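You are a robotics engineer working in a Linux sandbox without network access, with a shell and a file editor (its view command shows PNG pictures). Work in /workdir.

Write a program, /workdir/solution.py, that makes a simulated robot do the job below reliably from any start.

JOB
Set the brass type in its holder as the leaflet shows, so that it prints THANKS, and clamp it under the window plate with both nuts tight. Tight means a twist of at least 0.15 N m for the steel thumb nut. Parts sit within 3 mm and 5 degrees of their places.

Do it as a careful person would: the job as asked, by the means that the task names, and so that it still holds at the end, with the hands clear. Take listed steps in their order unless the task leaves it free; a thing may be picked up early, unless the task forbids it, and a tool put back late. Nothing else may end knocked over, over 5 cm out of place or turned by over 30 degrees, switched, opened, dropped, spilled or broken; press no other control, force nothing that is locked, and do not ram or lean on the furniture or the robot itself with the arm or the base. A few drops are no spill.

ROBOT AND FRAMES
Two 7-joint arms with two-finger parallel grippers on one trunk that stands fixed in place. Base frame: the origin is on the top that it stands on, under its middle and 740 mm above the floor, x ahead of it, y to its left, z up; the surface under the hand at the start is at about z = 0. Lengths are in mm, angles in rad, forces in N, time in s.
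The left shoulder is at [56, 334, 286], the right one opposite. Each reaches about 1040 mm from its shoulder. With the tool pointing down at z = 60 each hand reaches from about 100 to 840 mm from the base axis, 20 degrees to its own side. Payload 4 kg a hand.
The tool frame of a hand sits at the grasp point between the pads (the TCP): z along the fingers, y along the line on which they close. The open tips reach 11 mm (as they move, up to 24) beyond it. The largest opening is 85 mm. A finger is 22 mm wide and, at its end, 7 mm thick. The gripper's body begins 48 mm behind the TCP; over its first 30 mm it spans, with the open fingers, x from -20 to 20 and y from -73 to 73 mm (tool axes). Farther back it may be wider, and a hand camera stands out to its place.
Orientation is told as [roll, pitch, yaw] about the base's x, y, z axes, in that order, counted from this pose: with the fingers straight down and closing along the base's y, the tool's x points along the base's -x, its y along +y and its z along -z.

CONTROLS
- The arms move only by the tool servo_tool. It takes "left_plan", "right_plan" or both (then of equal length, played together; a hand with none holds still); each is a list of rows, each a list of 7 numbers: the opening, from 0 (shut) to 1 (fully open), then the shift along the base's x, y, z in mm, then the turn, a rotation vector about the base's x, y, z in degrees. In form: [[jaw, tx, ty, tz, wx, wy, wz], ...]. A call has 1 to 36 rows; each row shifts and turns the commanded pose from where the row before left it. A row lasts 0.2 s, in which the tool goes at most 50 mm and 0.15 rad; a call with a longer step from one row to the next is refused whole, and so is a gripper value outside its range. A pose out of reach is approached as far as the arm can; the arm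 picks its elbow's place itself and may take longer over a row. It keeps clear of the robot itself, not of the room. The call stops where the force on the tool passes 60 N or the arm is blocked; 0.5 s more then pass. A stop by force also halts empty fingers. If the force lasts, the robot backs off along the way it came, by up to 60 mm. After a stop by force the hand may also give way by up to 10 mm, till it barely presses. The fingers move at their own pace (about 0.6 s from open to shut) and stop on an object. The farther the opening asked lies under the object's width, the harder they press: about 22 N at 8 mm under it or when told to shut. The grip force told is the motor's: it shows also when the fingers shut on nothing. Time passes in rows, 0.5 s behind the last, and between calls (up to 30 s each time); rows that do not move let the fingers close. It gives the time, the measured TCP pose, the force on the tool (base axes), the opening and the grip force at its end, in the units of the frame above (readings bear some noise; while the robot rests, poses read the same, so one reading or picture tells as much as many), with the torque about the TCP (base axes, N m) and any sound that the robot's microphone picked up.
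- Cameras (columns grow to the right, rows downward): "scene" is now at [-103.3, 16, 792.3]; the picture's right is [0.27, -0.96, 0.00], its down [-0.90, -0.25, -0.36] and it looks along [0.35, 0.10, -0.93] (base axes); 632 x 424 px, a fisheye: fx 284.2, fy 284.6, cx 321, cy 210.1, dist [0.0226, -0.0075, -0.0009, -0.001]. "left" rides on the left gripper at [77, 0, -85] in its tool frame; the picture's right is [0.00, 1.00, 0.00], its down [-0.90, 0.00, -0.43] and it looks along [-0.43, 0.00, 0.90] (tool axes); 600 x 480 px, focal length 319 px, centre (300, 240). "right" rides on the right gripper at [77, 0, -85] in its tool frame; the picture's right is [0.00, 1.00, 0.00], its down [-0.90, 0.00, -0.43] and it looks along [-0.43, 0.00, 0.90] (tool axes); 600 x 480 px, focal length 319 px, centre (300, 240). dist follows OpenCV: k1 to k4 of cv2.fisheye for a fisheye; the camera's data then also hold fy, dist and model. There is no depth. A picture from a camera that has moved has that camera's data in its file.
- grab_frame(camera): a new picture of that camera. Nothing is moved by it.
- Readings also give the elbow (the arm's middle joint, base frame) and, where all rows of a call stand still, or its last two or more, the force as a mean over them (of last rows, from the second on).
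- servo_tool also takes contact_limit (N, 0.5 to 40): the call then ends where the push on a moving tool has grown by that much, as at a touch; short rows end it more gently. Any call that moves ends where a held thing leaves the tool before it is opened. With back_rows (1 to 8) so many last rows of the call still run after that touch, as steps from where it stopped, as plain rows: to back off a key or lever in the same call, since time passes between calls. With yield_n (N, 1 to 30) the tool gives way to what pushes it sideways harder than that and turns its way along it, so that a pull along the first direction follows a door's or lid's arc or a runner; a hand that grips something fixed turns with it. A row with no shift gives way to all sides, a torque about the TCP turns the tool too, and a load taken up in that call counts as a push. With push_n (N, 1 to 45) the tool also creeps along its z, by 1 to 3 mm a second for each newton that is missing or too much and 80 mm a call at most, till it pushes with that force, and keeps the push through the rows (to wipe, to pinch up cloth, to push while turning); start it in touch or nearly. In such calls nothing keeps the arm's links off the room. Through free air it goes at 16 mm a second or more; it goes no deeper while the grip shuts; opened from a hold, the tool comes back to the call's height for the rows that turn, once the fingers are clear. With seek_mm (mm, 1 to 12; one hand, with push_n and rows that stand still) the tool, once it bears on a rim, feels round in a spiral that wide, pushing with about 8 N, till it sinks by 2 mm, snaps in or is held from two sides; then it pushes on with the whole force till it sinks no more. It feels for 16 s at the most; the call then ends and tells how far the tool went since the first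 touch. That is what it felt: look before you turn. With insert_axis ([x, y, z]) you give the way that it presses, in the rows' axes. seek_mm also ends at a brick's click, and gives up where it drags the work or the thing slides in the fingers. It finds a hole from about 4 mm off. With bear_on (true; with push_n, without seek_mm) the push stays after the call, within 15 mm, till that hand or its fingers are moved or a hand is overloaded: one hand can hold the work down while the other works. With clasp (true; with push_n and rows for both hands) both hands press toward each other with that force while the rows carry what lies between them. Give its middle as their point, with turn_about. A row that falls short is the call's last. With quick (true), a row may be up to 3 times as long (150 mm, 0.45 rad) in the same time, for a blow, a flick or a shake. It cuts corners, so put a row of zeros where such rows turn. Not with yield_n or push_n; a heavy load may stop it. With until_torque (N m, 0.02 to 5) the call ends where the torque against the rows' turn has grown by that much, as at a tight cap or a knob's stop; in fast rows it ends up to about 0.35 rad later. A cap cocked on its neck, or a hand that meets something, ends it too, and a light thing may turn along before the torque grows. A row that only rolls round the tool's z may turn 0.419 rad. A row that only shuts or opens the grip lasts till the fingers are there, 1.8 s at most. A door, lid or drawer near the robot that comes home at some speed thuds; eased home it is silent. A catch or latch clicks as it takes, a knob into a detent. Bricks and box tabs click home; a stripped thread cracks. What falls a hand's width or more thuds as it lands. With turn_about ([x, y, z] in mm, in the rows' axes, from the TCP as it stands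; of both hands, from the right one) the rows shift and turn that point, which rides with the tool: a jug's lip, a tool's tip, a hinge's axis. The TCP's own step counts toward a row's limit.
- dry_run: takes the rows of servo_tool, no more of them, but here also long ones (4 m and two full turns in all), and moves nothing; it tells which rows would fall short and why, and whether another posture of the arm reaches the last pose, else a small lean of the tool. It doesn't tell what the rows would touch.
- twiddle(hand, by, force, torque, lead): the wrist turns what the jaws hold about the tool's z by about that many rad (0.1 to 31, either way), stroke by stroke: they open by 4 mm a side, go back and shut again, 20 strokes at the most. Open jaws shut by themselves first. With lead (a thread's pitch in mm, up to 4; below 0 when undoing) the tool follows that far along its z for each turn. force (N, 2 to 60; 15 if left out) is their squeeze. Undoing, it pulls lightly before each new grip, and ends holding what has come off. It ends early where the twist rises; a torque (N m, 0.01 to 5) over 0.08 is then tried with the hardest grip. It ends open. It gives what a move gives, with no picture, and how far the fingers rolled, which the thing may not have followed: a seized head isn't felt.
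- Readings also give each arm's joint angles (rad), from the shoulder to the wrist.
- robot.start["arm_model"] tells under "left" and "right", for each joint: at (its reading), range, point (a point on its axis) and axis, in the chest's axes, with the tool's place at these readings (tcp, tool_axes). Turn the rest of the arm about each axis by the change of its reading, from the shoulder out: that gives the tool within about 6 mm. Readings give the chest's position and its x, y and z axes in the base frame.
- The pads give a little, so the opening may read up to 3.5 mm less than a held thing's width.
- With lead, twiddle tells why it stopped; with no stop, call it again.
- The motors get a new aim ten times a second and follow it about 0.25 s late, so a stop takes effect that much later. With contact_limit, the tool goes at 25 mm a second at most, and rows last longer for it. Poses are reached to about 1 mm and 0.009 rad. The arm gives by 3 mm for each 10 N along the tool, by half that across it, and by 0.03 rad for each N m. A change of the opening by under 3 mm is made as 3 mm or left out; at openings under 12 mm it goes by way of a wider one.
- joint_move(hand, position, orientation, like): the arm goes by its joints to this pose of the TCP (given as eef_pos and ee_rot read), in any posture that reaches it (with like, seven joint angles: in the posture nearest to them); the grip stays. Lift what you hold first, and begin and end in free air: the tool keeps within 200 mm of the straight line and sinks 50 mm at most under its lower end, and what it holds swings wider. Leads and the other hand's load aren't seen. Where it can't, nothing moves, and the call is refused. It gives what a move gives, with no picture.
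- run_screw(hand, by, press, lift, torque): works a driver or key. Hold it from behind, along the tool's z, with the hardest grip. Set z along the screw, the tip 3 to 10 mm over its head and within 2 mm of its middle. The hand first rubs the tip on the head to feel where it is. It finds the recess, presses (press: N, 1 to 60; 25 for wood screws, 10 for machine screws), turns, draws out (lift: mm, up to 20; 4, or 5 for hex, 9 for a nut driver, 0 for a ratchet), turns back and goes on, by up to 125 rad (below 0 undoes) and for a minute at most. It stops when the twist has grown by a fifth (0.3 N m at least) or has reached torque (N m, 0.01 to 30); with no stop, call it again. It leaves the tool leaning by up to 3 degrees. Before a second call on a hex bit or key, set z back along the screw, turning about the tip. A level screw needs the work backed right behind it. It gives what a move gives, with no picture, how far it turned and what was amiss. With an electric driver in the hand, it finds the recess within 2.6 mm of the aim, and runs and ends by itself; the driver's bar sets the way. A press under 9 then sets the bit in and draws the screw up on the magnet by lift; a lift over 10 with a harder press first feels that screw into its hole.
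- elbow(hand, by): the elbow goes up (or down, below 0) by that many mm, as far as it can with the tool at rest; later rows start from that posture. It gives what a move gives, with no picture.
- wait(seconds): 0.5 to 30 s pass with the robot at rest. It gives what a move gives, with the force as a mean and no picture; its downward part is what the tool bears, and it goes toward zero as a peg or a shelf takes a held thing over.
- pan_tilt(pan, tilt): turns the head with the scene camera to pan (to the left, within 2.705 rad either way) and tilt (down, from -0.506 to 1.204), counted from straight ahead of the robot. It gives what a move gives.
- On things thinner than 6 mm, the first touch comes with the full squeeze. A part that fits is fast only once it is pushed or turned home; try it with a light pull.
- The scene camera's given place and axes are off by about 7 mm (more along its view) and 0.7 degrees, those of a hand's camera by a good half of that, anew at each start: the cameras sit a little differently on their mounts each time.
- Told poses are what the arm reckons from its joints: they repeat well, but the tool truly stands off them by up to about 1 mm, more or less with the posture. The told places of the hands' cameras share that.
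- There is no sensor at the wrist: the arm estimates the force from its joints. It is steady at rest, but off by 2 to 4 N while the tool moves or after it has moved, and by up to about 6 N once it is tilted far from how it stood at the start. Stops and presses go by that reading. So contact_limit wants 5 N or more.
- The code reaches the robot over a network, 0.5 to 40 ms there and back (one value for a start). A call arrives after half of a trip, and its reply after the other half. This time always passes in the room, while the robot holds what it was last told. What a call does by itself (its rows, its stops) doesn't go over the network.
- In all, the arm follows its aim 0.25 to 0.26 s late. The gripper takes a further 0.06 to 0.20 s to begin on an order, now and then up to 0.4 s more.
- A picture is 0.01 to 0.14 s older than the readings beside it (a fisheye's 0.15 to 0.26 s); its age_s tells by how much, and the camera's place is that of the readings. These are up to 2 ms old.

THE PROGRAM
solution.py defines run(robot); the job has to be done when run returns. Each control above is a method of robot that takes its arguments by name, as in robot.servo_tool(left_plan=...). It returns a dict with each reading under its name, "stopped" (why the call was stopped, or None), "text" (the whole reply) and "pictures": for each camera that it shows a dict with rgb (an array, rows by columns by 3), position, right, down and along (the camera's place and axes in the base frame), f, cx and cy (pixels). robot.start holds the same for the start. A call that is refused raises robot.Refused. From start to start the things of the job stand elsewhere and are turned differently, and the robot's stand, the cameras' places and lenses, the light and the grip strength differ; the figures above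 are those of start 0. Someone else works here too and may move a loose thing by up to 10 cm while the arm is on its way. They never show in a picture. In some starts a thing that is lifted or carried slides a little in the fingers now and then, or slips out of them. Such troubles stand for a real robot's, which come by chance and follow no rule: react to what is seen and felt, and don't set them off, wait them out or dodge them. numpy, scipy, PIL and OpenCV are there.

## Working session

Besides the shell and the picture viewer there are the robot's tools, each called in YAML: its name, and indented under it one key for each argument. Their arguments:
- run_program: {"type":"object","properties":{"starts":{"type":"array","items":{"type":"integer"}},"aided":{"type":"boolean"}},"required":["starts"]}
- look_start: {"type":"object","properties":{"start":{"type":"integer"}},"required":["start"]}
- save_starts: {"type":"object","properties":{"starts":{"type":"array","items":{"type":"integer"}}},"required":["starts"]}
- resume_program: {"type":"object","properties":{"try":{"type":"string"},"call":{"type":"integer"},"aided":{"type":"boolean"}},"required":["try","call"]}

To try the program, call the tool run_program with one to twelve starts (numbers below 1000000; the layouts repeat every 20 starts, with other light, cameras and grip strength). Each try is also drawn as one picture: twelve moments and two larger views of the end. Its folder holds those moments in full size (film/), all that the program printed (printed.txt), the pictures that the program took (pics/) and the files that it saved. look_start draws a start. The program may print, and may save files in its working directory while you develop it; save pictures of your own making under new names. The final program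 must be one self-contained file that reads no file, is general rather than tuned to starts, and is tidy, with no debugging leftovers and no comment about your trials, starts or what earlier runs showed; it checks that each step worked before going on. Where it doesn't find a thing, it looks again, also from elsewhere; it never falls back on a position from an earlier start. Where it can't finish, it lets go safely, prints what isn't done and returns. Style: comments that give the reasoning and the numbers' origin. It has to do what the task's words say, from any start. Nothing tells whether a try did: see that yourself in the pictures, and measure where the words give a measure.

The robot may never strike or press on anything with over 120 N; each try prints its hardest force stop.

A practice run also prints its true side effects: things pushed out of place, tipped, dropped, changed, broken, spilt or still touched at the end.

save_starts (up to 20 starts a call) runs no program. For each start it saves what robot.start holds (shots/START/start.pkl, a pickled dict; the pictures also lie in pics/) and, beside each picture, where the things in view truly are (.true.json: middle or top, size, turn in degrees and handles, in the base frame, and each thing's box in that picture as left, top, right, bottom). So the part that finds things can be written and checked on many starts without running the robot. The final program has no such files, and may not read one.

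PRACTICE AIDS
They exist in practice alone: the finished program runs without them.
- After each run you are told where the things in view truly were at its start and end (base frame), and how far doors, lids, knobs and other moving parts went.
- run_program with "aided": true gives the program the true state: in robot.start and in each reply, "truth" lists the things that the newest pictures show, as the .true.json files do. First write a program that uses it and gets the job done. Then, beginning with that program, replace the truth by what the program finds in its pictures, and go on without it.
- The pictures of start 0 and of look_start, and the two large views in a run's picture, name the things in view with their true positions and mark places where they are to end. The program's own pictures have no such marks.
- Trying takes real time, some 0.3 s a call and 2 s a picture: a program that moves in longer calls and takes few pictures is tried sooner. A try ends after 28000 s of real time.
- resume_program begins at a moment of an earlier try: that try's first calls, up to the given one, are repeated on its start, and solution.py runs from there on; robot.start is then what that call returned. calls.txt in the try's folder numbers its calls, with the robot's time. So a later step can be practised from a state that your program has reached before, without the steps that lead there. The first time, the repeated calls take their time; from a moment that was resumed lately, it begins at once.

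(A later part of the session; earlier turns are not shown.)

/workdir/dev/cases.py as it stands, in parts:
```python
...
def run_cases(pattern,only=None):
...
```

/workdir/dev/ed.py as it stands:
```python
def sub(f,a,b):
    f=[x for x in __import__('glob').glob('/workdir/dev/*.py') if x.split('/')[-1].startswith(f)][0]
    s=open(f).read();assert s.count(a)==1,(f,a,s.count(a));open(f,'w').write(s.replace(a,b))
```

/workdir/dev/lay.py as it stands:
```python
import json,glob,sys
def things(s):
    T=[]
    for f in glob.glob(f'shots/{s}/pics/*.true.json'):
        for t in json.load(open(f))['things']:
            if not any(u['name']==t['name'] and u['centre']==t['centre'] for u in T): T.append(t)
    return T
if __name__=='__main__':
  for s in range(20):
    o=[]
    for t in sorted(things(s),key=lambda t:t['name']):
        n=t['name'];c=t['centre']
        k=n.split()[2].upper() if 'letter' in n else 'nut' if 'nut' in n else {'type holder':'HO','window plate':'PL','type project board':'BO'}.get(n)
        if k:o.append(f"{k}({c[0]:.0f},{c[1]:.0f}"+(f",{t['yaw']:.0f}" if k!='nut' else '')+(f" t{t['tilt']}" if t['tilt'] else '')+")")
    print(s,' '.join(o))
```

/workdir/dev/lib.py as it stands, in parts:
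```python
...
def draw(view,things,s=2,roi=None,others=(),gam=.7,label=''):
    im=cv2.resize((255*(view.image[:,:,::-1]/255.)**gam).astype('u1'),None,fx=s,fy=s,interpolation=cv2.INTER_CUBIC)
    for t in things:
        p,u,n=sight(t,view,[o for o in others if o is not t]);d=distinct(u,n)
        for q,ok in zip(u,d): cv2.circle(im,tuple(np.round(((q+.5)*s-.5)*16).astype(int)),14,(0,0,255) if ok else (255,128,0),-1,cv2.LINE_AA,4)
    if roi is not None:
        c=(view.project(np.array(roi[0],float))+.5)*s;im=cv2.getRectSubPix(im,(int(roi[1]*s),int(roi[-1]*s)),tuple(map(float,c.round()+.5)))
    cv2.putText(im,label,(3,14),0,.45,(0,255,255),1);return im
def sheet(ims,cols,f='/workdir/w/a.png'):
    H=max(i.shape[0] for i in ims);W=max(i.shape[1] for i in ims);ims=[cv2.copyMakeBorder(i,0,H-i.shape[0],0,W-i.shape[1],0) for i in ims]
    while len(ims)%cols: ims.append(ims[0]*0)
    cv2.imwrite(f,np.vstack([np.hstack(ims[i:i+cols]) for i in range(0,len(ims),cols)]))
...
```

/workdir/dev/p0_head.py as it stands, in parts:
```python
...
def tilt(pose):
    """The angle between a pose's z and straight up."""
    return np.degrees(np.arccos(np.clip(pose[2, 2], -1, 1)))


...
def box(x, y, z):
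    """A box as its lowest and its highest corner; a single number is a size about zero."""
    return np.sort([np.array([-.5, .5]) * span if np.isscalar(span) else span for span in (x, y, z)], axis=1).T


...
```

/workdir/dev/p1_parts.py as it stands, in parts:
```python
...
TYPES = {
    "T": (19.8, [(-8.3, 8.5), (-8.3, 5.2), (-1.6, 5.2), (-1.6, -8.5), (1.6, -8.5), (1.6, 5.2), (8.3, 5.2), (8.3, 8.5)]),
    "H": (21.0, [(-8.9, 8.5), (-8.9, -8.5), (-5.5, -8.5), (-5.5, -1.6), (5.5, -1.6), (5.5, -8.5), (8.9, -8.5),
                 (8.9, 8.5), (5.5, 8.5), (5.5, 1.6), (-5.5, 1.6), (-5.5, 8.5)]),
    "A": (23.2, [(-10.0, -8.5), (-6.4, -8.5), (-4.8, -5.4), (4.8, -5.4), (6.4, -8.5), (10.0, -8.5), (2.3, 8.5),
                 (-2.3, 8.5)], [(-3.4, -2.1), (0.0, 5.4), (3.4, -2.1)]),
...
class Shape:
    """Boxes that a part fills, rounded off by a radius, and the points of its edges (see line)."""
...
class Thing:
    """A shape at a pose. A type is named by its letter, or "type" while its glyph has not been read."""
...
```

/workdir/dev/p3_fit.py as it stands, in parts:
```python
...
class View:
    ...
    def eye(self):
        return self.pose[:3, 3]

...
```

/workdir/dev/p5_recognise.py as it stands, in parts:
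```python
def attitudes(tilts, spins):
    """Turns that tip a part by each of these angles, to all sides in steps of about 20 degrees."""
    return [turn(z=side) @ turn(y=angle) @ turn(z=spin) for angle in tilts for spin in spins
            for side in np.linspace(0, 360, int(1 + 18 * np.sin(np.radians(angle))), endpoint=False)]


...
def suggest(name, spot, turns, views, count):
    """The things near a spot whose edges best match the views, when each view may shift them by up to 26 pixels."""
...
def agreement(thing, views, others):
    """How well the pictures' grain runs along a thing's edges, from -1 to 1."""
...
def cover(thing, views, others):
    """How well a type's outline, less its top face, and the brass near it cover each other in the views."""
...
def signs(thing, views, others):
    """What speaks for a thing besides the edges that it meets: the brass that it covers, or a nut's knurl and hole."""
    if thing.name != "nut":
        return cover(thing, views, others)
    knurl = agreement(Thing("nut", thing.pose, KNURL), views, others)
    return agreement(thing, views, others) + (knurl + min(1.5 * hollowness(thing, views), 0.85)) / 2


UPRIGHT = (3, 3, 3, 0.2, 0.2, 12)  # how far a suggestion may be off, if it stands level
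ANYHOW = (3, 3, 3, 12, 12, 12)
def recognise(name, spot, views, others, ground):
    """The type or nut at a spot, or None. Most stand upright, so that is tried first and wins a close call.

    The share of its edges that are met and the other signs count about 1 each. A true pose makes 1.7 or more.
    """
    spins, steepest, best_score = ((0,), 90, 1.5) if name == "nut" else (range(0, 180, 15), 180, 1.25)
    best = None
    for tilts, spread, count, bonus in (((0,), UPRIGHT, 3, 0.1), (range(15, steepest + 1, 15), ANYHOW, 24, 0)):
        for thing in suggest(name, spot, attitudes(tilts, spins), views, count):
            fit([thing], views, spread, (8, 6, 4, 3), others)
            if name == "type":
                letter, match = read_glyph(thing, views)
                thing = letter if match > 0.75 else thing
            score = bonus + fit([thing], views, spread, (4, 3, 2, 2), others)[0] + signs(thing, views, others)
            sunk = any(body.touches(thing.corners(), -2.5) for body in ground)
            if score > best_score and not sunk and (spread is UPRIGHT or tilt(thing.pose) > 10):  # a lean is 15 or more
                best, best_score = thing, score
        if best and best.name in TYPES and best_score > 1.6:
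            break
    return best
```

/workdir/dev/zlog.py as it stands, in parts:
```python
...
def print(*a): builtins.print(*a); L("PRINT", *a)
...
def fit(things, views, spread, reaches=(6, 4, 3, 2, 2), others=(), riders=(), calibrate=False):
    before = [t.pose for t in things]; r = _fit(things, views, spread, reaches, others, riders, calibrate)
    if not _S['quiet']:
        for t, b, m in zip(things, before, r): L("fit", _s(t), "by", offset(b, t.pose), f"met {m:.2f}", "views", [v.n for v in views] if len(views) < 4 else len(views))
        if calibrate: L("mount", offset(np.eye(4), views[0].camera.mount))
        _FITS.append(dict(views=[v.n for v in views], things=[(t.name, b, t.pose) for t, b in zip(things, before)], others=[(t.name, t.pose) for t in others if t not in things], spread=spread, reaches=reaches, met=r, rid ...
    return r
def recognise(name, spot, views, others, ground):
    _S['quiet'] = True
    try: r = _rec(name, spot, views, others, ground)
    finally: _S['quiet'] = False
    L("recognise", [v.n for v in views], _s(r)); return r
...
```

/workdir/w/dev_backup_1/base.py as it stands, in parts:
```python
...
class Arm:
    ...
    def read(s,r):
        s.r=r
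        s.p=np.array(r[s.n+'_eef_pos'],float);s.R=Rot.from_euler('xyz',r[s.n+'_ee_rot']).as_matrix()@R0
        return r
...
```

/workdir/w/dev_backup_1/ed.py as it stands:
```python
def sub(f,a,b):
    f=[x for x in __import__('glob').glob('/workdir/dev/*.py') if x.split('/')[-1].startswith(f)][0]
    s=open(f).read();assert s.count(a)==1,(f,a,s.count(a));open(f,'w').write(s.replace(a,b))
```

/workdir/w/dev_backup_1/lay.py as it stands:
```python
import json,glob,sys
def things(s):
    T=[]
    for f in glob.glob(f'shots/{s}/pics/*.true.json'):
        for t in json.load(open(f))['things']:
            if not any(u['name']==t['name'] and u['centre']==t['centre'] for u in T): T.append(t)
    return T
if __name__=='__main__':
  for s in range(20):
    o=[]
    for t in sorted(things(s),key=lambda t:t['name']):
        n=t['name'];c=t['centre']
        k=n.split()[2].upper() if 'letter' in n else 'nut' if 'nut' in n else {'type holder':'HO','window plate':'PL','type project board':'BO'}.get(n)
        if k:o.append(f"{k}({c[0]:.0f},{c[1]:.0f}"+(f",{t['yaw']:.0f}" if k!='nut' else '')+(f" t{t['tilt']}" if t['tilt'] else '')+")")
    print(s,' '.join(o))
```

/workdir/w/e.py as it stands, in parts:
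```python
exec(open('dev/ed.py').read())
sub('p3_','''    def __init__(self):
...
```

```bash
cd /workdir; grep -B8 -A8 "self.travel(upright" runs/024_start5/solution.py; for d in runs/023_start5 runs/022_start4 runs/022_start9 runs/024_start5 runs/024_start9; do echo == $d; head -8 $d/printed.txt | cut -c1-150;  grep "STOPPED\|REFUSED" $d/log.txt | head -5 | cut -c1-200; done; ls runs | awk -F_ '{print $1}' | uniq -c | tail -12
```

```text
        self.glide(self.pose @ shift(z=-APPROACH))

    def put_down(self, place):
        """Lowers the load till it rests at about this pose, and lets go. The hand stays upright on its way there."""
        tool = place @ inverse(self.hold)
        above = shift(z=APPROACH) @ tool
        for pose in (self.pose, above):
            if tilt(pose @ DOWN) > 10:
                self.travel(upright(*pose[:3, 3] + (0, 0, 15), heading(pose @ DOWN)))
        self.travel(above)
        self.glide(shift(z=12) @ tool, pace=5, feel=True) or self.glide(shift(z=-5) @ tool, pace=1.5, feel=True)
        self.release()

    def screw(self, turns):
        """Runs a nut down with a light grip, which slips harmlessly once it sits. A call lasts for about 2.5 turns."""
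        self.load, left = None, 2 * np.pi * turns
        for _ in range(4):
== runs/023_start5
hub True [ -2.  19. -38.  88.  12.  77. 142.] [ 53.  21.   0. 102.  -0.  57. -53.] 10.5
A60 True [ 51.  21.  -2. 102.   1.  57. -54.] [  79.   48.    0.  105.   84.   59. -148.] 5.5
B60 True [  80.   47.    1.  105.   83.   58. -148.] [ 74.  22.   0. 126.  55.  36.  59.] 11.1
hub True [ 72.  22.  -2. 126.  55.  36.  59.] [ 53.  21.   0. 102.  -0.  57. -53.] 6.3
C60 False [ 53.  21.   1. 102.  -0.  57. -53.] [ 108.   50.    0.   99.   60.   73. -149.] 0.0
hub True [ 53.  21.   1. 102.  -0.  57. -53.] [ 53.  21.   0. 102.  -0.  57. -53.] 0.8
A120 True [ 53.  21.   1. 102.  -0.  57. -53.] [  79.   40.    0.  104.   79.   60. -139.] 5.0
B120 True [  80.   41.    1.  104.   79.   60. -138.] [ 74.  14.   0. 122.  44.  44.  74.] 11.4
[   7     38    25] REFUSED joint_move it found no way there; nothing moved
[  12     62    41] REFUSED joint_move it found no way there; nothing moved
[  17     84    57] REFUSED joint_move it found no way there; nothing moved
== runs/022_start4
90
== runs/022_start9
90
== runs/024_start5
put [320.  20.  19.  -0. -90. 180.] ([320.0, 22.0, 19.0], 90.0, 90)
put [280.   120.    13.   127.28 127.28   0.  ] ([279.0, 120.0, 13.0], 151.0, 180)
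(0, 0, 0, 0, 1.2) - 34.4 ([234.0, -166.0, 35.0], 61.0, 179) 
(0.4, 0, 0, 0, 1.2) - 35.5 ([234.0, -166.0, 36.0], 61.0, 180) 
(0, 0, 0, 15, 1.2) - 34.1 ([234.0, -165.0, 34.0], 75.0, 179) 
(0, 0, 0, 0, 4) - 34.3 ([234.0, -165.0, 34.0], 61.0, 179) 
== runs/024_start9
no flip
(0, 0, 0, 0, 1.2) touch 41.2 ([285.0, -95.0, 41.0], -115.0, 0) STUCK
(0.4, 0, 0, 0, 1.2) touch 41.2 ([285.0, -95.0, 41.0], -124.0, 0) STUCK
(0, 0, 0, 15, 1.2) touch 40.9 ([285.0, -95.0, 41.0], -109.0, 0) STUCK
(0, 0, 0, 0, 4) touch 41.0 ([284.0, -95.0, 41.0], -125.0, 0) STUCK
Traceback (most recent call last):
  File "solution.py", line 1657, in run
    try: _run(_R(robot))
```

```bash
cd /workdir; grep -B3 "REFUSED" runs/01[89]*/log.txt runs/02[0-25]*/log.txt | cut -c1-260 | head -40; cat dev/x_jm.py | head -40; cat runs/023_start5/printed.txt | cut -c1-140 | tail -22
```

```text
runs/019_start5/log.txt-[ 142    240   200]    recognise [136, 139, 142] nut[ 427.04 -117.17   12.47   -0.01   -0.02    0.  ]
runs/019_start5/log.txt-[ 142    240   200]   < examine nut[ 427.04 -117.17   13.      0.      0.      0.  ]
runs/019_start5/log.txt-[ 142    240   200]   > examine nut [  68. -162.   13.]
runs/019_start5/log.txt:[ 147    245   205]    REFUSED joint_move it found no way there; nothing moved
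runs/019_start5/log.txt:[ 149    246   206]    REFUSED joint_move it found no way there; nothing moved
runs/019_start5/log.txt:[ 151    247   207]    REFUSED joint_move it found no way there; nothing moved
runs/019_start5/log.txt:[ 153    247   207]    REFUSED joint_move it found no way there; nothing moved
runs/019_start5/log.txt:[ 155    248   208]    REFUSED joint_move it found no way there; nothing moved
runs/019_start5/log.txt:[ 157    250   209]    REFUSED joint_move it found no way there; nothing moved
runs/019_start5/log.txt:[ 159    250   209]    REFUSED joint_move it found no way there; nothing moved
runs/019_start5/log.txt:[ 161    251   210]    REFUSED joint_move it found no way there; nothing moved
runs/019_start5/log.txt:[ 163    252   212]    REFUSED joint_move it found no way there; nothing moved
--
runs/020_start5/log.txt-[ 142    237   207]    recognise [136, 139, 142] nut[ 427.13 -117.05   12.86   -0.      0.     -0.  ]
runs/020_start5/log.txt-[ 142    237   207]   < examine nut[ 427.13 -117.05   13.      0.      0.     -0.  ]
runs/020_start5/log.txt-[ 142    237   207]   > examine nut [  66. -160.   13.]
runs/020_start5/log.txt:[ 147    242   211]    REFUSED joint_move it found no way there; nothing moved
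runs/020_start5/log.txt:[ 149    243   212]    REFUSED joint_move it found no way there; nothing moved
runs/020_start5/log.txt:[ 151    244   212]    REFUSED joint_move it found no way there; nothing moved
runs/020_start5/log.txt:[ 153    244   213]    REFUSED joint_move it found no way there; nothing moved
runs/020_start5/log.txt:[ 155    245   214]    REFUSED joint_move it found no way there; nothing moved
runs/020_start5/log.txt:[ 157    246   214]    REFUSED joint_move it found no way there; nothing moved
runs/020_start5/log.txt:[ 159    246   215]    REFUSED joint_move it found no way there; nothing moved
runs/020_start5/log.txt:[ 161    248   216]    REFUSED joint_move it found no way there; nothing moved
runs/020_start5/log.txt:[ 163    249   217]    REFUSED joint_move it found no way there; nothing moved
runs/020_start5/log.txt:[ 166    251   219]    REFUSED joint_move it found no way there; nothing moved
runs/020_start5/log.txt:[ 171    256   224]    REFUSED joint_move it found no way there; nothing moved
runs/020_start5/log.txt:[ 173    257   225]    REFUSED joint_move it found no way there; nothing moved
runs/020_start5/log.txt:[ 175    258   226]    REFUSED joint_move it found no way there; nothing moved
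runs/020_start5/log.txt:[ 177    258   226]    REFUSED joint_move it found no way there; nothing moved
runs/020_start5/log.txt:[ 179    259   227]    REFUSED joint_move it found no way there; nothing moved
runs/020_start5/log.txt:[ 181    260   228]    REFUSED joint_move it found no way there; nothing moved
--
runs/021_start5/log.txt-[ 142    238   206]    recognise [136, 139, 142] nut[ 427.04 -116.99   12.92   -0.02   -0.01    0.  ]
runs/021_start5/log.txt-[ 142    238   206]   < examine nut[ 427.04 -116.99   13.      0.      0.      0.  ]
runs/021_start5/log.txt-[ 142    238   206]   > examine nut [  66. -160.   13.]
runs/021_start5/log.txt:[ 147    243   209]    REFUSED joint_move it found no way there; nothing moved
runs/021_start5/log.txt:[ 149    244   210]    REFUSED joint_move it found no way there; nothing moved
runs/021_start5/log.txt:[ 151    245   211]    REFUSED joint_move it found no way there; nothing moved
runs/021_start5/log.txt:[ 153    245   211]    REFUSED joint_move it found no way there; nothing moved

def _run(robot):
    job = Job(robot); h = job.hands[0]; h.make_way(); h.set_jaws(22)
    g = grip_at(turn(z=180),22,1.2,60,7).tool
    def tr(tag, P):
        a0 = np.degrees(h.angles).round(); t0 = _S['clock']; ok = h.swing(P); print(tag, ok, a0, np.degrees(h.arm.posture(P)).round(), round(_S['clock'] - t0, 1)); return ok
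    hub = upright(310, 0, 200, 180)
    for z in (60, 120, 0):
        A = shift(427,-117,58+z)@g; B = shift(320,20,64+z)@turn(z=180)@turn(y=90)@g; C = shift(235,-130,33+z)@g@shift(z=-45)
        tr('hub', hub); tr(f'A{z}', A)
        if not tr(f'B{z}', B):
            tr('half', shift(*A[:3,3]) @ shift(*-B[:3,3]) @ B @ turn(z=180)); tr('B', B)
        tr('hub', hub); tr(f'C{z}', C)
hub True [ -2.  19. -38.  88.  12.  77. 142.] [ 53.  21.   0. 102.  -0.  57. -53.] 10.5
A60 True [ 51.  21.  -2. 102.   1.  57. -54.] [  79.   48.    0.  105.   84.   59. -148.] 5.5
B60 True [  80.   47.    1.  105.   83.   58. -148.] [ 74.  22.   0. 126.  55.  36.  59.] 11.1
hub True [ 72.  22.  -2. 126.  55.  36.  59.] [ 53.  21.   0. 102.  -0.  57. -53.] 6.3
C60 False [ 53.  21.   1. 102.  -0.  57. -53.] [ 108.   50.    0.   99.   60.   73. -149.] 0.0
hub True [ 53.  21.   1. 102.  -0.  57. -53.] [ 53.  21.   0. 102.  -0.  57. -53.] 0.8
A120 True [ 53.  21.   1. 102.  -0.  57. -53.] [  79.   40.    0.  104.   79.   60. -139.] 5.0
B120 True [  80.   41.    1.  104.   79.   60. -138.] [ 74.  14.   0. 122.  44.  44.  74.] 11.4
hub True [ 74.  14.  -1. 121.  44.  45.  74.] [ 53.  21.   0. 102.  -0.  57. -53.] 7.1
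C120 False [ 53.  21.   0. 102.   0.  57. -53.] [ 108.   43.    0.   98.   58.   77. -142.] 0.0
hub True [ 53.  21.   0. 102.   0.  57. -53.] [ 53.  21.   0. 102.  -0.  57. -53.] 0.7
A0 True [ 53.  21.   0. 102.   0.  57. -53.] [  79.   55.    0.  105.   88.   58. -157.] 5.9
B0 True [  79.   55.   -0.  104.   88.   59. -156.] [ 74.  31.   0. 129.  72.  30.  39.] 10.5
hub True [ 73.  31.  -2. 129.  73.  31.  38.] [ 53.  21.   0. 102.  -0.  57. -53.] 5.3
C0 False [ 53.  21.   0. 102.   0.  57. -52.] [ 108.   57.    0.   98.   62.   70. -155.] 0.0
```

```bash
cd /workdir; cat > w/r2.py <<'E'
exec(open('/workdir/dev/lib.py').read());exec(open('/workdir/dev/cases.py').read())
table=Thing('table',np.eye(4),Shape([box(4000,4000,(-100,0))]))
_rg=read_glyph;seen=[]
def read_glyph(t,v):
    r=_rg(t,v);seen.append((round(tilt(t.pose)),round(float(r[1]),2)));return r
for lab,name,spot,vs,t in run_cases(sys.argv[1],'type'):
    if not t or (t['tilt']<10 and sys.argv[2]=='odd'): continue
    seen.clear();t0=time.time();th=recognise(name,np.array(spot,float),vs,[],[table])
    print(lab,t['name'][13],t['tilt'],'->',th and (th.name,round(tilt(th.pose)),round(np.linalg.norm(th.position-t['centre']),1),round(fit([Thing(th.name,th.pose)],vs,(1e-3,)*6,(2,))[0]+signs(th,vs,[]),2)),[s for s in seen if s[0]<50][:6],f'{time.time()-t0:.0f}s',flush=True)
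E
(timeout 560 python3 w/r2.py 025_start14 odd > w/o1.txt &  timeout 560 python3 w/r2.py 025_start11 odd > w/o2.txt; wait); cat w/o1.txt w/o2.txt; grep "recognise\|pick_up" runs/025_start11/log.txt | sed -n '9,60p' | cut -c1-150 | grep -v "pick_up [TANKS]"
```

```text
025.14:129 h 90 -> ('type', 93, np.float64(0.7), np.float64(1.65)) [(0, 0.56), (0, 0.6), (0, 0.56), (9, 0.56), (2, 0.66), (6, 0.57)] 5s
025.14:192 h 90 -> ('type', 0, np.float64(1.2), np.float64(1.54)) [(0, 0.55), (0, 0.6), (0, 0.61), (17, 0.61), (7, 0.58), (5, 0.56)] 5s
025.14:220 h 90 -> ('type', 91, np.float64(0.7), np.float64(1.66)) [(0, 0.57), (0, 0.64), (0, 0.64), (7, 0.6), (10, 0.65)] 5s
025.14:248 h 90 -> ('type', 92, np.float64(0.2), np.float64(1.67)) [(0, 0.55), (0, 0.62), (0, 0.6), (6, 0.59), (47, 0.7), (10, 0.57)] 5s
025.14:313 h 90 -> ('type', 0, np.float64(2.2), np.float64(1.51)) [(0, 0.61), (0, 0.62), (0, 0.67), (21, 0.64), (24, 0.69)] 5s
025.14:377 h 90 -> ('type', 0, np.float64(1.3), np.float64(1.58)) [(0, 0.57), (0, 0.63), (0, 0.6), (9, 0.55), (10, 0.56)] 5s
025.14:445 h 90 -> ('type', 88, np.float64(1.6), np.float64(1.58)) [(0, 0.52), (0, 0.57), (0, 0.54), (8, 0.52), (3, 0.52), (16, 0.65)] 5s
025.14:468 h 90 -> ('type', 88, np.float64(1.1), np.float64(1.61)) [(0, 0.52), (0, 0.54), (0, 0.56), (23, 0.54), (3, 0.51)] 5s
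025.14:497 h 180 -> ('type', 179, np.float64(1.4), np.float64(1.75)) [(0, 0.57), (0, 0.58), (0, 0.59), (29, 0.7), (26, 0.6), (21, 0.61)] 5s
025.14:523 h 90 -> ('type', 0, np.float64(1.9), np.float64(1.56)) [(0, 0.55), (0, 0.51), (0, 0.67), (8, 0.67), (15, 0.63), (21, 0.65)] 5s
025.14:546 h 90 -> ('type', 92, np.float64(1.3), np.float64(1.69)) [(0, 0.53), (0, 0.61), (0, 0.62), (1, 0.54), (8, 0.53), (4, 0.53)] 5s
025.11:58 k 90 -> ('type', 91, np.float64(0.8), np.float64(1.74)) [(0, 0.51), (0, 0.56), (0, 0.61), (3, 0.56), (15, 0.49), (27, 0.68)] 5s
025.11:244 k 90 -> ('type', 179, np.float64(1.0), np.float64(1.53)) [(0, 0.5), (0, 0.66), (0, 0.64), (17, 0.52), (13, 0.51), (7, 0.51)] 5s
025.11:267 k 90 -> ('type', 92, np.float64(0.5), np.float64(1.51)) [(0, 0.6), (0, 0.59), (0, 0.58), (5, 0.6), (10, 0.62)] 5s
025.11:294 k 180 -> ('type', 176, np.float64(1.3), np.float64(1.7)) [(0, 0.6), (0, 0.62), (0, 0.62), (33, 0.71), (21, 0.58), (28, 0.68)] 5s
025.11:325 k 90 -> ('type', 177, np.float64(1.5), np.float64(1.57)) [(0, 0.5), (0, 0.59), (0, 0.55), (14, 0.49), (15, 0.65), (12, 0.54)] 5s
025.11:350 k 180 -> ('type', 171, np.float64(1.3), np.float64(1.66)) [(0, 0.62), (0, 0.56), (0, 0.6), (15, 0.62), (33, 0.75), (19, 0.66)] 5s
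025.11:377 k 90 -> ('type', 179, np.float64(0.7), np.float64(1.55)) [(0, 0.54), (0, 0.54), (0, 0.56), (11, 0.59), (16, 0.55), (12, 0.73)] 5s
025.11:404 k 180 -> ('type', 178, np.float64(0.8), np.float64(1.62)) [(0, 0.59), (0, 0.61), (0, 0.57), (26, 0.65), (20, 0.57), (31, 0.71)] 5s
025.11:431 k 90 -> ('type', 179, np.float64(1.4), np.float64(1.63)) [(0, 0.5), (0, 0.53), (0, 0.67), (13, 0.71), (16, 0.48), (4, 0.5)] 5s
025.11:456 k 180 -> ('type', 177, np.float64(1.2), np.float64(1.62)) [(0, 0.61), (0, 0.64), (0, 0.6), (25, 0.64), (20, 0.58), (30, 0.67)] 5s
025.11:485 k 90 -> ('type', 0, np.float64(0.7), np.float64(1.44)) [(0, 0.49), (0, 0.64), (0, 0.67), (13, 0.7), (15, 0.5), (7, 0.49)] 5s
025.11:510 k 180 -> ('type', 170, np.float64(1.2), np.float64(1.63)) [(0, 0.63), (0, 0.56), (0, 0.59), (9, 0.6), (27, 0.65), (30, 0.64)] 5s
025.11:537 k 90 -> ('type', 179, np.float64(0.7), np.float64(1.58)) [(0, 0.56), (0, 0.57), (0, 0.6), (10, 0.68), (3, 0.57)] 5s
025.11:564 k 180 -> ('type', 178, np.float64(1.0), np.float64(1.64)) [(0, 0.62), (0, 0.68), (0, 0.56), (25, 0.58), (33, 0.73), (25, 0.61)] 5s
025.11:591 k 90 -> ('type', 90, np.float64(1.1), np.float64(1.56)) [(0, 0.58), (0, 0.57), (0, 0.58), (9, 0.6), (14, 0.55), (12, 0.59)] 5s
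[ 138    263   243]     recognise [132, 135, 138] nut[279.25  25.34  12.68  -0.05   0.02   0.  ]
[ 147    276   255]     recognise [141, 144, 147] nut[  85.   -133.32    4.48    0.01   -0.01    0.  ]
[ 171    312   293]  > pick_up H[ 170.53  286.46   19.      0.      0.   -147.09] right grip[-2.5   0.   22.87  0.    0.    0.  ]w22.0 34.00
[ 229    387   384]   > pick_up type[452.7  -51.55  10.53  18.08  89.36 -11.12] right grip[-18.8   0.   -3.5  -0.  -90.    0. ]w30.0 42.00
[ 250    420   418]      recognise [244, 247, 250] type[379.66  60.27  18.55  -1.17  91.63   1.07]
[ 252    420   427]   > pick_up type[379.66  60.27  18.63  -1.17  91.63   1.07] right grip[-19.37  -0.     0.     0.   -90.   -90.  ]w22.0 34.00
[ 273    460   458]      recognise [267, 270, 273] type[ 339.53   79.66   18.06  -94.72 -151.02  -63.63]
[ 275    460   462]   > pick_up type[ 339.53   79.66   19.43  -94.72 -151.02  -63.63] right grip[ 13.29   0.   -20.79   0.   135.     0.  ]w30.0 42.00
[ 300    519   523]      recognise [294, 297, 300] type[ 379.11   80.7    19.55    6.85 -176.36    4.72]
[ 302    519   527]   > pick_up type[ 379.11   80.7    19.64    6.85 -176.36    4.72] right grip[ 13.29   0.   -20.79   0.   135.     0.  ]w30.0 42.00
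[ 331    582   585]      recognise [325, 328, 331] type[ 338.6    80.45   17.67  104.64 -143.2  -108.56]
[ 333    582   589]   > pick_up type[ 338.6    80.45   19.67  104.64 -143.2  -108.56] right grip[ -13.29    0.    -20.79   -0.   -135.      0.  ]w30.0
[ 356    636   640]      recognise [350, 353, 356] type[380.33  80.5   19.06 171.01  26.49 -72.37]
[ 358    636   645]   > pick_up type[380.33  80.5   20.35 171.01  26.49 -72.37] right grip[ -13.29    0.    -20.79   -0.   -135.      0.  ]w30.0 42.00
[ 383    688   704]      recognise [377, 380, 383] type[ 317.33   80.08   17.85 -158.39  -82.8  -122.95]
[ 385    688   710]   > pick_up type[ 317.33   80.08   19.32 -158.39  -82.8  -122.95] right grip[ 12.86   0.   -21.78   0.   150.     0.  ]w30.0 42.00
[ 410    748   770]      recognise [404, 407, 410] type[ 378.68   79.84   19.19   52.64 -169.12   34.53]
[ 412    748   774]   > pick_up type[ 378.68   79.84   19.64   52.64 -169.12   34.53] right grip[ 13.29   0.   -20.79   0.   135.     0.  ]w30.0 42.00
[ 437    808   840]      recognise [431, 434, 437] type[ 339.67   80.39   17.87   33.07 -175.39   21.68]
[ 439    808   845]   > pick_up type[ 339.67   80.39   19.32   33.07 -175.39   21.68] right grip[ 13.29   0.   -20.79   0.   135.     0.  ]w30.0 42.00
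[ 462    868   906]      recognise [456, 459, 462] type[ 379.3    80.82   19.39 -104.22 -142.75  -71.81]
[ 464    868   910]   > pick_up type[ 379.3    80.82   19.82 -104.22 -142.75  -71.81] right grip[ 13.29   0.   -20.79   0.   135.     0.  ]w30.0 42.00
[ 491    931   970]      recognise [485, 488, 491] type[ 338.24   79.93   18.03 -162.29  -73.89 -130.66]
[ 493    931   974]   > pick_up type[ 338.24   79.93   19.41 -162.29  -73.89 -130.66] right grip[ 13.29  -0.   -20.79   0.   135.   180.  ]w30.0 42.00
[ 516    984  1029]      recognise [510, 513, 516] type[379.91  79.11  19.24 170.05  12.92 -81.79]
[ 518    984  1033]   > pick_up type[379.91  79.11  20.65 170.05  12.92 -81.79] right grip[ -13.29    0.    -20.79   -0.   -135.      0.  ]w30.0 42.00
[ 543   1034  1086]      recognise [537, 540, 543] type[ 317.49   80.42   17.88 -148.4  -100.53 -111.64]
[ 545   1034  1093]   > pick_up type[ 317.49   80.42   19.2  -148.4  -100.53 -111.64] right grip[ 12.86   0.   -21.78   0.   150.     0.  ]w30.0 42.00
[ 570   1095  1156]      recognise [564, 567, 570] type[ 379.38   80.45   19.02 -131.99 -119.68  -95.37]
[ 572   1095  1160]   > pick_up type[ 379.38   80.45   19.47 -131.99 -119.68  -95.37] right grip[ 13.29  -0.   -20.79   0.   135.   180.  ]w30.0 42.00
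[ 597   1150  1225]      recognise [591, 594, 597] type[318.06  80.59  19.01  -1.81  91.25   1.11]
[ 599   1150  1230]   > pick_up type[318.06  80.59  18.5   -1.81  91.25   1.11] right grip[-19.11   0.    19.15  -0.   -60.   180.  ]w22.0 34.00
[ 626   1203  1279]      recognise [620, 623, 626] K[379.    80.22  19.52   0.02  -0.02   0.57]
[ 674   1266  1350]  > pick_up plate[ 336.38 -123.97   23.29   -0.16   -0.56  -89.78] right grip[  0.     0.    12.65   0.     0.   180.  ]w52.0 64.00
[ 698   1304  1391]  > pick_up nut[  85.   -133.32    5.      0.      0.      0.  ] left grip[ 0.    0.   21.37  0.    0.    0.  ]w22.0 34.00
[ 717   1382  1513]  > pick_up nut[279.25  25.34  13.     0.     0.     0.  ] left grip[  0.     0.    21.37   0.     0.   180.  ]w22.0 34.00
```

```bash
cd /workdir; cat > w/r3.py <<'E'
exec(open('/workdir/dev/lib.py').read());exec(open('/workdir/dev/cases.py').read())
out=[]
for pat in ('025_start11','025_start14','017_start8'):
  for lab,name,spot,vs,t in run_cases(pat,'type'):
    if not t or t['tilt']<10: continue
    cands=[]
    S=suggest('type',spot,attitudes((0,),range(0,180,15)),vs,3)+suggest('type',spot,attitudes(range(15,181,15),range(0,180,15)),vs,60)
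    for rank,th in enumerate(S):
        sp=UPRIGHT if rank<3 else ANYHOW
        fit([th],vs,sp,(8,6,4,3));m=fit([th],vs,sp,(4,3,2,2))[0]
        cands.append((rank,th.pose,m,cover(th,vs,[]),agreement(th,vs,[]),read_glyph(th,vs)[1]))
    good=[c for c in cands if abs(tilt(c[1])-t['tilt'])<8 and np.linalg.norm(c[1][:3,3]-t['centre'])<2.5]
    bad=[c for c in cands if abs(tilt(c[1])-t['tilt'])>20]
    g=max(good,key=lambda c:c[2]+c[3]+c[4],default=None);b=max(bad,key=lambda c:c[2]+c[3]+c[4])
    first=min([c[0] for c in good if c[2]+c[3]+c[4]>g[2]+g[3]+g[4]-.1],default=None)
    print(lab,t['tilt'],'good',first,g and np.array(g[2:]),'bad',b[0],round(tilt(b[1])),np.array(b[2:]),flush=True)
    if lab[4:] in('11:244','11:267','11:325','14:192'):
        for c in (g,b):
            if c: out+=[draw(v,[Thing('type',c[1])],3,(t['centre'],90,90),label=lab) for v in vs]
            else: out+=[draw(v,[],3,(t['centre'],90,90),label=lab) for v in vs]
sheet(out,6)
E
timeout 570 python3 w/r3.py
```

```text
025.11:58 90 good 5 [0.82 0.9  0.54 0.  ] bad 3 179 [0.75 0.81 0.41 0.  ]
025.11:244 90 good 3 [0.71 0.79 0.5  0.  ] bad 44 179 [0.76 0.77 0.38 0.  ]
025.11:267 90 good 3 [0.68 0.82 0.48 0.  ] bad 13 173 [0.7  0.77 0.35 0.  ]
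025.11:294 180 good 3 [0.84 0.88 0.55 0.  ] bad 12 158 [0.59 0.84 0.47 0.  ]
025.11:325 90 good 3 [0.7  0.82 0.52 0.  ] bad 25 177 [0.79 0.78 0.37 0.  ]
025.11:350 180 good 5 [0.75 0.86 0.52 0.  ] bad 34 157 [0.51 0.84 0.47 0.  ]
025.11:377 90 good 3 [0.68 0.83 0.49 0.  ] bad 37 178 [0.78 0.79 0.36 0.  ]
025.11:404 180 good 3 [0.76 0.87 0.56 0.  ] bad 9 159 [0.63 0.85 0.5  0.  ]
025.11:431 90 good 3 [0.72 0.83 0.52 0.  ] bad 24 177 [0.79 0.79 0.4  0.  ]
025.11:456 180 good 3 [0.79 0.87 0.55 0.  ] bad 13 153 [0.59 0.81 0.44 0.  ]
025.11:485 90 good 3 [0.7  0.82 0.53 0.  ] bad 29 179 [0.79 0.78 0.38 0.  ]
025.11:510 180 good 3 [0.72 0.85 0.56 0.  ] bad 8 157 [0.54 0.83 0.45 0.  ]
025.11:537 90 good 3 [0.69 0.82 0.49 0.  ] bad 6 179 [0.8  0.78 0.38 0.  ]
025.11:564 180 good 3 [0.76 0.88 0.58 0.  ] bad 17 156 [0.59 0.85 0.38 0.  ]
025.11:591 90 good 3 [0.71 0.83 0.51 0.  ] bad 56 178 [0.75 0.79 0.36 0.  ]
025.14:129 90 good 6 [0.78 0.88 0.53 0.  ] bad 47 179 [0.82 0.79 0.39 0.  ]
025.14:192 90 good 6 [0.78 0.83 0.52 0.  ] bad 49 1 [0.82 0.75 0.41 0.55]
025.14:220 90 good 4 [0.79 0.88 0.52 0.  ] bad 29 1 [0.84 0.77 0.38 0.57]
025.14:248 90 good 6 [0.81 0.89 0.52 0.  ] bad 38 178 [0.83 0.8  0.38 0.  ]
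025.14:313 90 good 3 [0.72 0.88 0.53 0.  ] bad 0 0 [0.78 0.77 0.4  0.62]
025.14:377 90 good 10 [0.8  0.88 0.53 0.  ] bad 34 2 [0.87 0.77 0.41 0.57]
025.14:445 90 good 3 [0.74 0.84 0.53 0.  ] bad 21 1 [0.79 0.72 0.38 0.51]
025.14:468 90 good 4 [0.78 0.83 0.53 0.  ] bad 10 178 [0.78 0.8  0.37 0.  ]
025.14:497 180 good 3 [0.88 0.89 0.61 0.  ] bad 9 155 [0.62 0.83 0.5  0.  ]
025.14:523 90 good 3 [0.83 0.8  0.53 0.  ] bad 4 178 [0.83 0.78 0.4  0.  ]
025.14:546 90 good 3 [0.82 0.87 0.55 0.  ] bad 10 179 [0.8 0.8 0.4 0. ]
017.8:67 90 good 3 [0.78 0.86 0.53 0.  ] bad 36 2 [0.8  0.76 0.39 0.55]
017.8:164 90 good 3 [0.75 0.89 0.53 0.  ] bad 5 179 [0.78 0.78 0.42 0.  ]
017.8:183 90 good 3 [0.75 0.88 0.54 0.  ] bad 26 174 [0.69 0.79 0.43 0.  ]
017.8:203 117 good 3 [0.84 0.86 0.56 0.  ] bad 35 159 [0.65 0.8  0.4  0.  ]
017.8:222 116 good 3 [0.81 0.86 0.56 0.  ] bad 16 21 [0.65 0.79 0.4  0.46]
017.8:243 180 good 4 [0.76 0.84 0.54 0.  ] bad 23 150 [0.65 0.8  0.37 0.  ]
017.8:267 90 good None None bad 27 173 [0.75 0.   0.15 0.  ]
017.8:276 90 good None None bad 27 128 [0.77 0.02 0.16 0.  ]
017.8:325 90 good 4 [0.78 0.82 0.47 0.  ] bad 19 177 [0.7  0.79 0.4  0.  ]
```

```bash
cd /workdir; cat > w/e1.py <<'E'
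exec(open('dev/ed.py').read())
sub('p5_','''    """What speaks for a thing besides the edges that it meets: the brass that it covers, or a nut's knurl and hole."""
    if thing.name != "nut":
        return cover(thing, views, others)
''','''    """What speaks for a thing besides the edges that it meets: their grain, and its brass or its knurl and hole."""
    if thing.name != "nut":  # a type without its glyph is nearly a cube, so that its finer edges have to decide
        return 2 * agreement(thing, views, others) + cover(thing, views, others)
''')
sub('p5_','''    The share of its edges that are met and the other signs count about 1 each. A true pose makes 1.7 or more.
''','''    With the share of its edges that are met, a nut's true pose scores 1.7 or more and a type's 2.4 or more.
''')
sub('p5_','(range(0, 180, 15), 180, 1.25)','(range(0, 180, 15), 180, 1.9)')
sub('p5_','best_score > 1.6:','best_score > 2.5:')
E
python3 w/e1.py; cat > w/r2.py <<'E'
exec(open('/workdir/dev/lib.py').read());exec(open('/workdir/dev/cases.py').read())
table=Thing('table',np.eye(4),Shape([box(4000,4000,(-100,0))]))
S=[];M=[]
for pat in sys.argv[1:]:
 for lab,name,spot,vs,t in run_cases(pat,'type'):
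    t0=time.time();th=recognise(name,np.array(spot,float),vs,[],[table])
    sc=th and fit([Thing(th.name,th.pose)],vs,(1e-3,)*6,(2,))[0]+signs(th,vs,[])
    ok=(th is None and t is None) or th and t and abs(tilt(th.pose)-t['tilt'])<10 and np.linalg.norm(th.position-t['centre'])<3 and (t['tilt']>45 or th.name.lower()==t['name'][13])
    if ok and th and th.name in TYPES: S.append(sc);M.append(read_glyph(th,vs)[1])
    if not ok or (t and t['tilt']>5): print(lab,t and (t['name'][13],t['tilt'],t['centre']),'->',th and f'{th.name} {tilt(th.pose):.0f} {th.position} {sc:.2f}','' if ok else 'BAD',flush=True)
print('score',np.percentile(S,(0,5,50)),'match',np.percentile(M,(0,5,50)),len(S))
E
(timeout 575 python3 w/r2.py 025_start1[1235] 017_start[06] > w/o1.txt &  timeout 575 python3 w/r2.py 025_start1[46789] 017_start8 > w/o2.txt; wait); cat w/o1.txt w/o2.txt | cut -c1-130
```

```text
025.11:58 ('k', 90, [453.0, -51.0, 10.0]) -> type 91 [452.7  -51.55   9.56] 2.81 
025.11:244 ('k', 90, [380.0, 60.0, 18.0]) -> type 92 [379.68  60.27  18.55] 2.52 
025.11:267 ('k', 90, [340.0, 80.0, 18.0]) -> type 89 [340.05  79.97  17.98] 2.47 
025.11:294 ('k', 180, [380.0, 80.0, 20.0]) -> type 176 [379.12  80.74  19.47] 2.80 
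025.11:325 ('k', 90, [340.0, 80.0, 18.0]) -> type 91 [339.39  80.49  18.38] 2.54 
025.11:350 ('k', 180, [380.0, 81.0, 20.0]) -> type 171 [380.43  80.02  19.17] 2.74 
025.11:377 ('k', 90, [318.0, 80.0, 18.0]) -> type 91 [317.85  79.78  18.57] 2.48 
025.11:404 ('k', 180, [379.0, 80.0, 20.0]) -> type 178 [378.75  79.79  19.22] 2.75 
025.11:431 ('k', 90, [341.0, 80.0, 18.0]) -> type 92 [340.26  80.31  18.73] 2.59 
025.11:456 ('k', 180, [380.0, 80.0, 20.0]) -> type 178 [379.43  80.23  19.22] 2.75 
025.11:485 ('k', 90, [339.0, 80.0, 18.0]) -> type 90 [338.71  79.9   18.49] 2.60 
025.11:510 ('k', 180, [380.0, 80.0, 20.0]) -> type 170 [379.91  79.09  19.26] 2.86 
025.11:537 ('k', 90, [318.0, 80.0, 18.0]) -> type 96 [317.14  80.06  17.83] 2.47 
025.11:564 ('k', 180, [380.0, 80.0, 20.0]) -> type 178 [379.39  80.13  19.27] 2.80 
025.11:591 ('k', 90, [318.0, 80.0, 18.0]) -> type 90 [317.97  80.59  18.94] 2.58 
017.0:58 ('h', 24, [139.0, 41.0, 17.0]) -> H 23 [139.37  40.24  15.49] 3.01 
017.6:60 ('h', 26, [122.0, 17.0, 15.0]) -> H 26 [123.28  16.56  13.42] 2.87 
score [2.57 2.83 2.94] match [0.93 0.95 0.98] 61
025.14:129 ('h', 90, [166.0, 252.0, 11.0]) -> type 93 [166.62 252.24  10.68] 2.72 
025.14:192 ('h', 90, [167.0, 252.0, 11.0]) -> type 92 [167.18 251.73  10.76] 2.65 
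025.14:220 ('h', 90, [167.0, 251.0, 11.0]) -> type 91 [166.98 251.4   11.62] 2.71 
025.14:248 ('h', 90, [167.0, 252.0, 11.0]) -> type 92 [167.02 251.84  11.08] 2.70 
025.14:313 ('h', 90, [166.0, 252.0, 11.0]) -> type 91 [167.06 252.01  10.24] 2.66 
025.14:377 ('h', 90, [166.0, 252.0, 11.0]) -> type 92 [166.2  252.45  10.69] 2.73 
025.14:445 ('h', 90, [320.0, 201.0, 19.0]) -> type 88 [320.64 200.41  17.62] 2.65 
025.14:468 ('h', 90, [320.0, 161.0, 19.0]) -> type 88 [320.78 160.92  18.26] 2.67 
025.14:497 ('h', 180, [321.0, 200.0, 20.0]) -> type 179 [321.2  199.93  18.59] 2.98 
025.14:523 ('h', 90, [320.0, 160.0, 19.0]) -> type 92 [319.71 160.04  18.11] 2.64 
025.14:546 ('h', 90, [321.0, 201.0, 19.0]) -> type 92 [319.8  200.43  18.89] 2.78 
017.8:67 ('t', 90, [503.0, -23.0, 10.0]) -> type 93 [503.49 -23.39   9.79] 2.67 
017.8:164 ('t', 90, [504.0, -24.0, 10.0]) -> type 88 [503.61 -24.08   9.04] 2.70 
017.8:183 ('t', 90, [504.0, -25.0, 10.0]) -> type 87 [503.96 -25.44   9.2 ] 2.68 
017.8:203 ('t', 117, [501.0, -30.0, 13.0]) -> type 114 [500.94 -30.    12.7 ] 2.80 
017.8:222 ('t', 116, [502.0, -31.0, 13.0]) -> type 113 [501.29 -31.34  13.05] 2.79 
017.8:243 ('t', 180, [476.0, -53.0, 20.0]) -> type 178 [475.48 -52.97  20.86] 2.68 
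017.8:267 ('t', 90, [448.0, -76.0, 18.0]) -> None BAD
017.8:276 ('t', 90, [448.0, -76.0, 18.0]) -> None BAD
017.8:325 ('t', 90, [448.0, -76.0, 18.0]) -> type 91 [447.39 -77.28  17.75] 2.54 
score [2.83 2.84 2.98] match [0.96 0.97 0.98] 59
```

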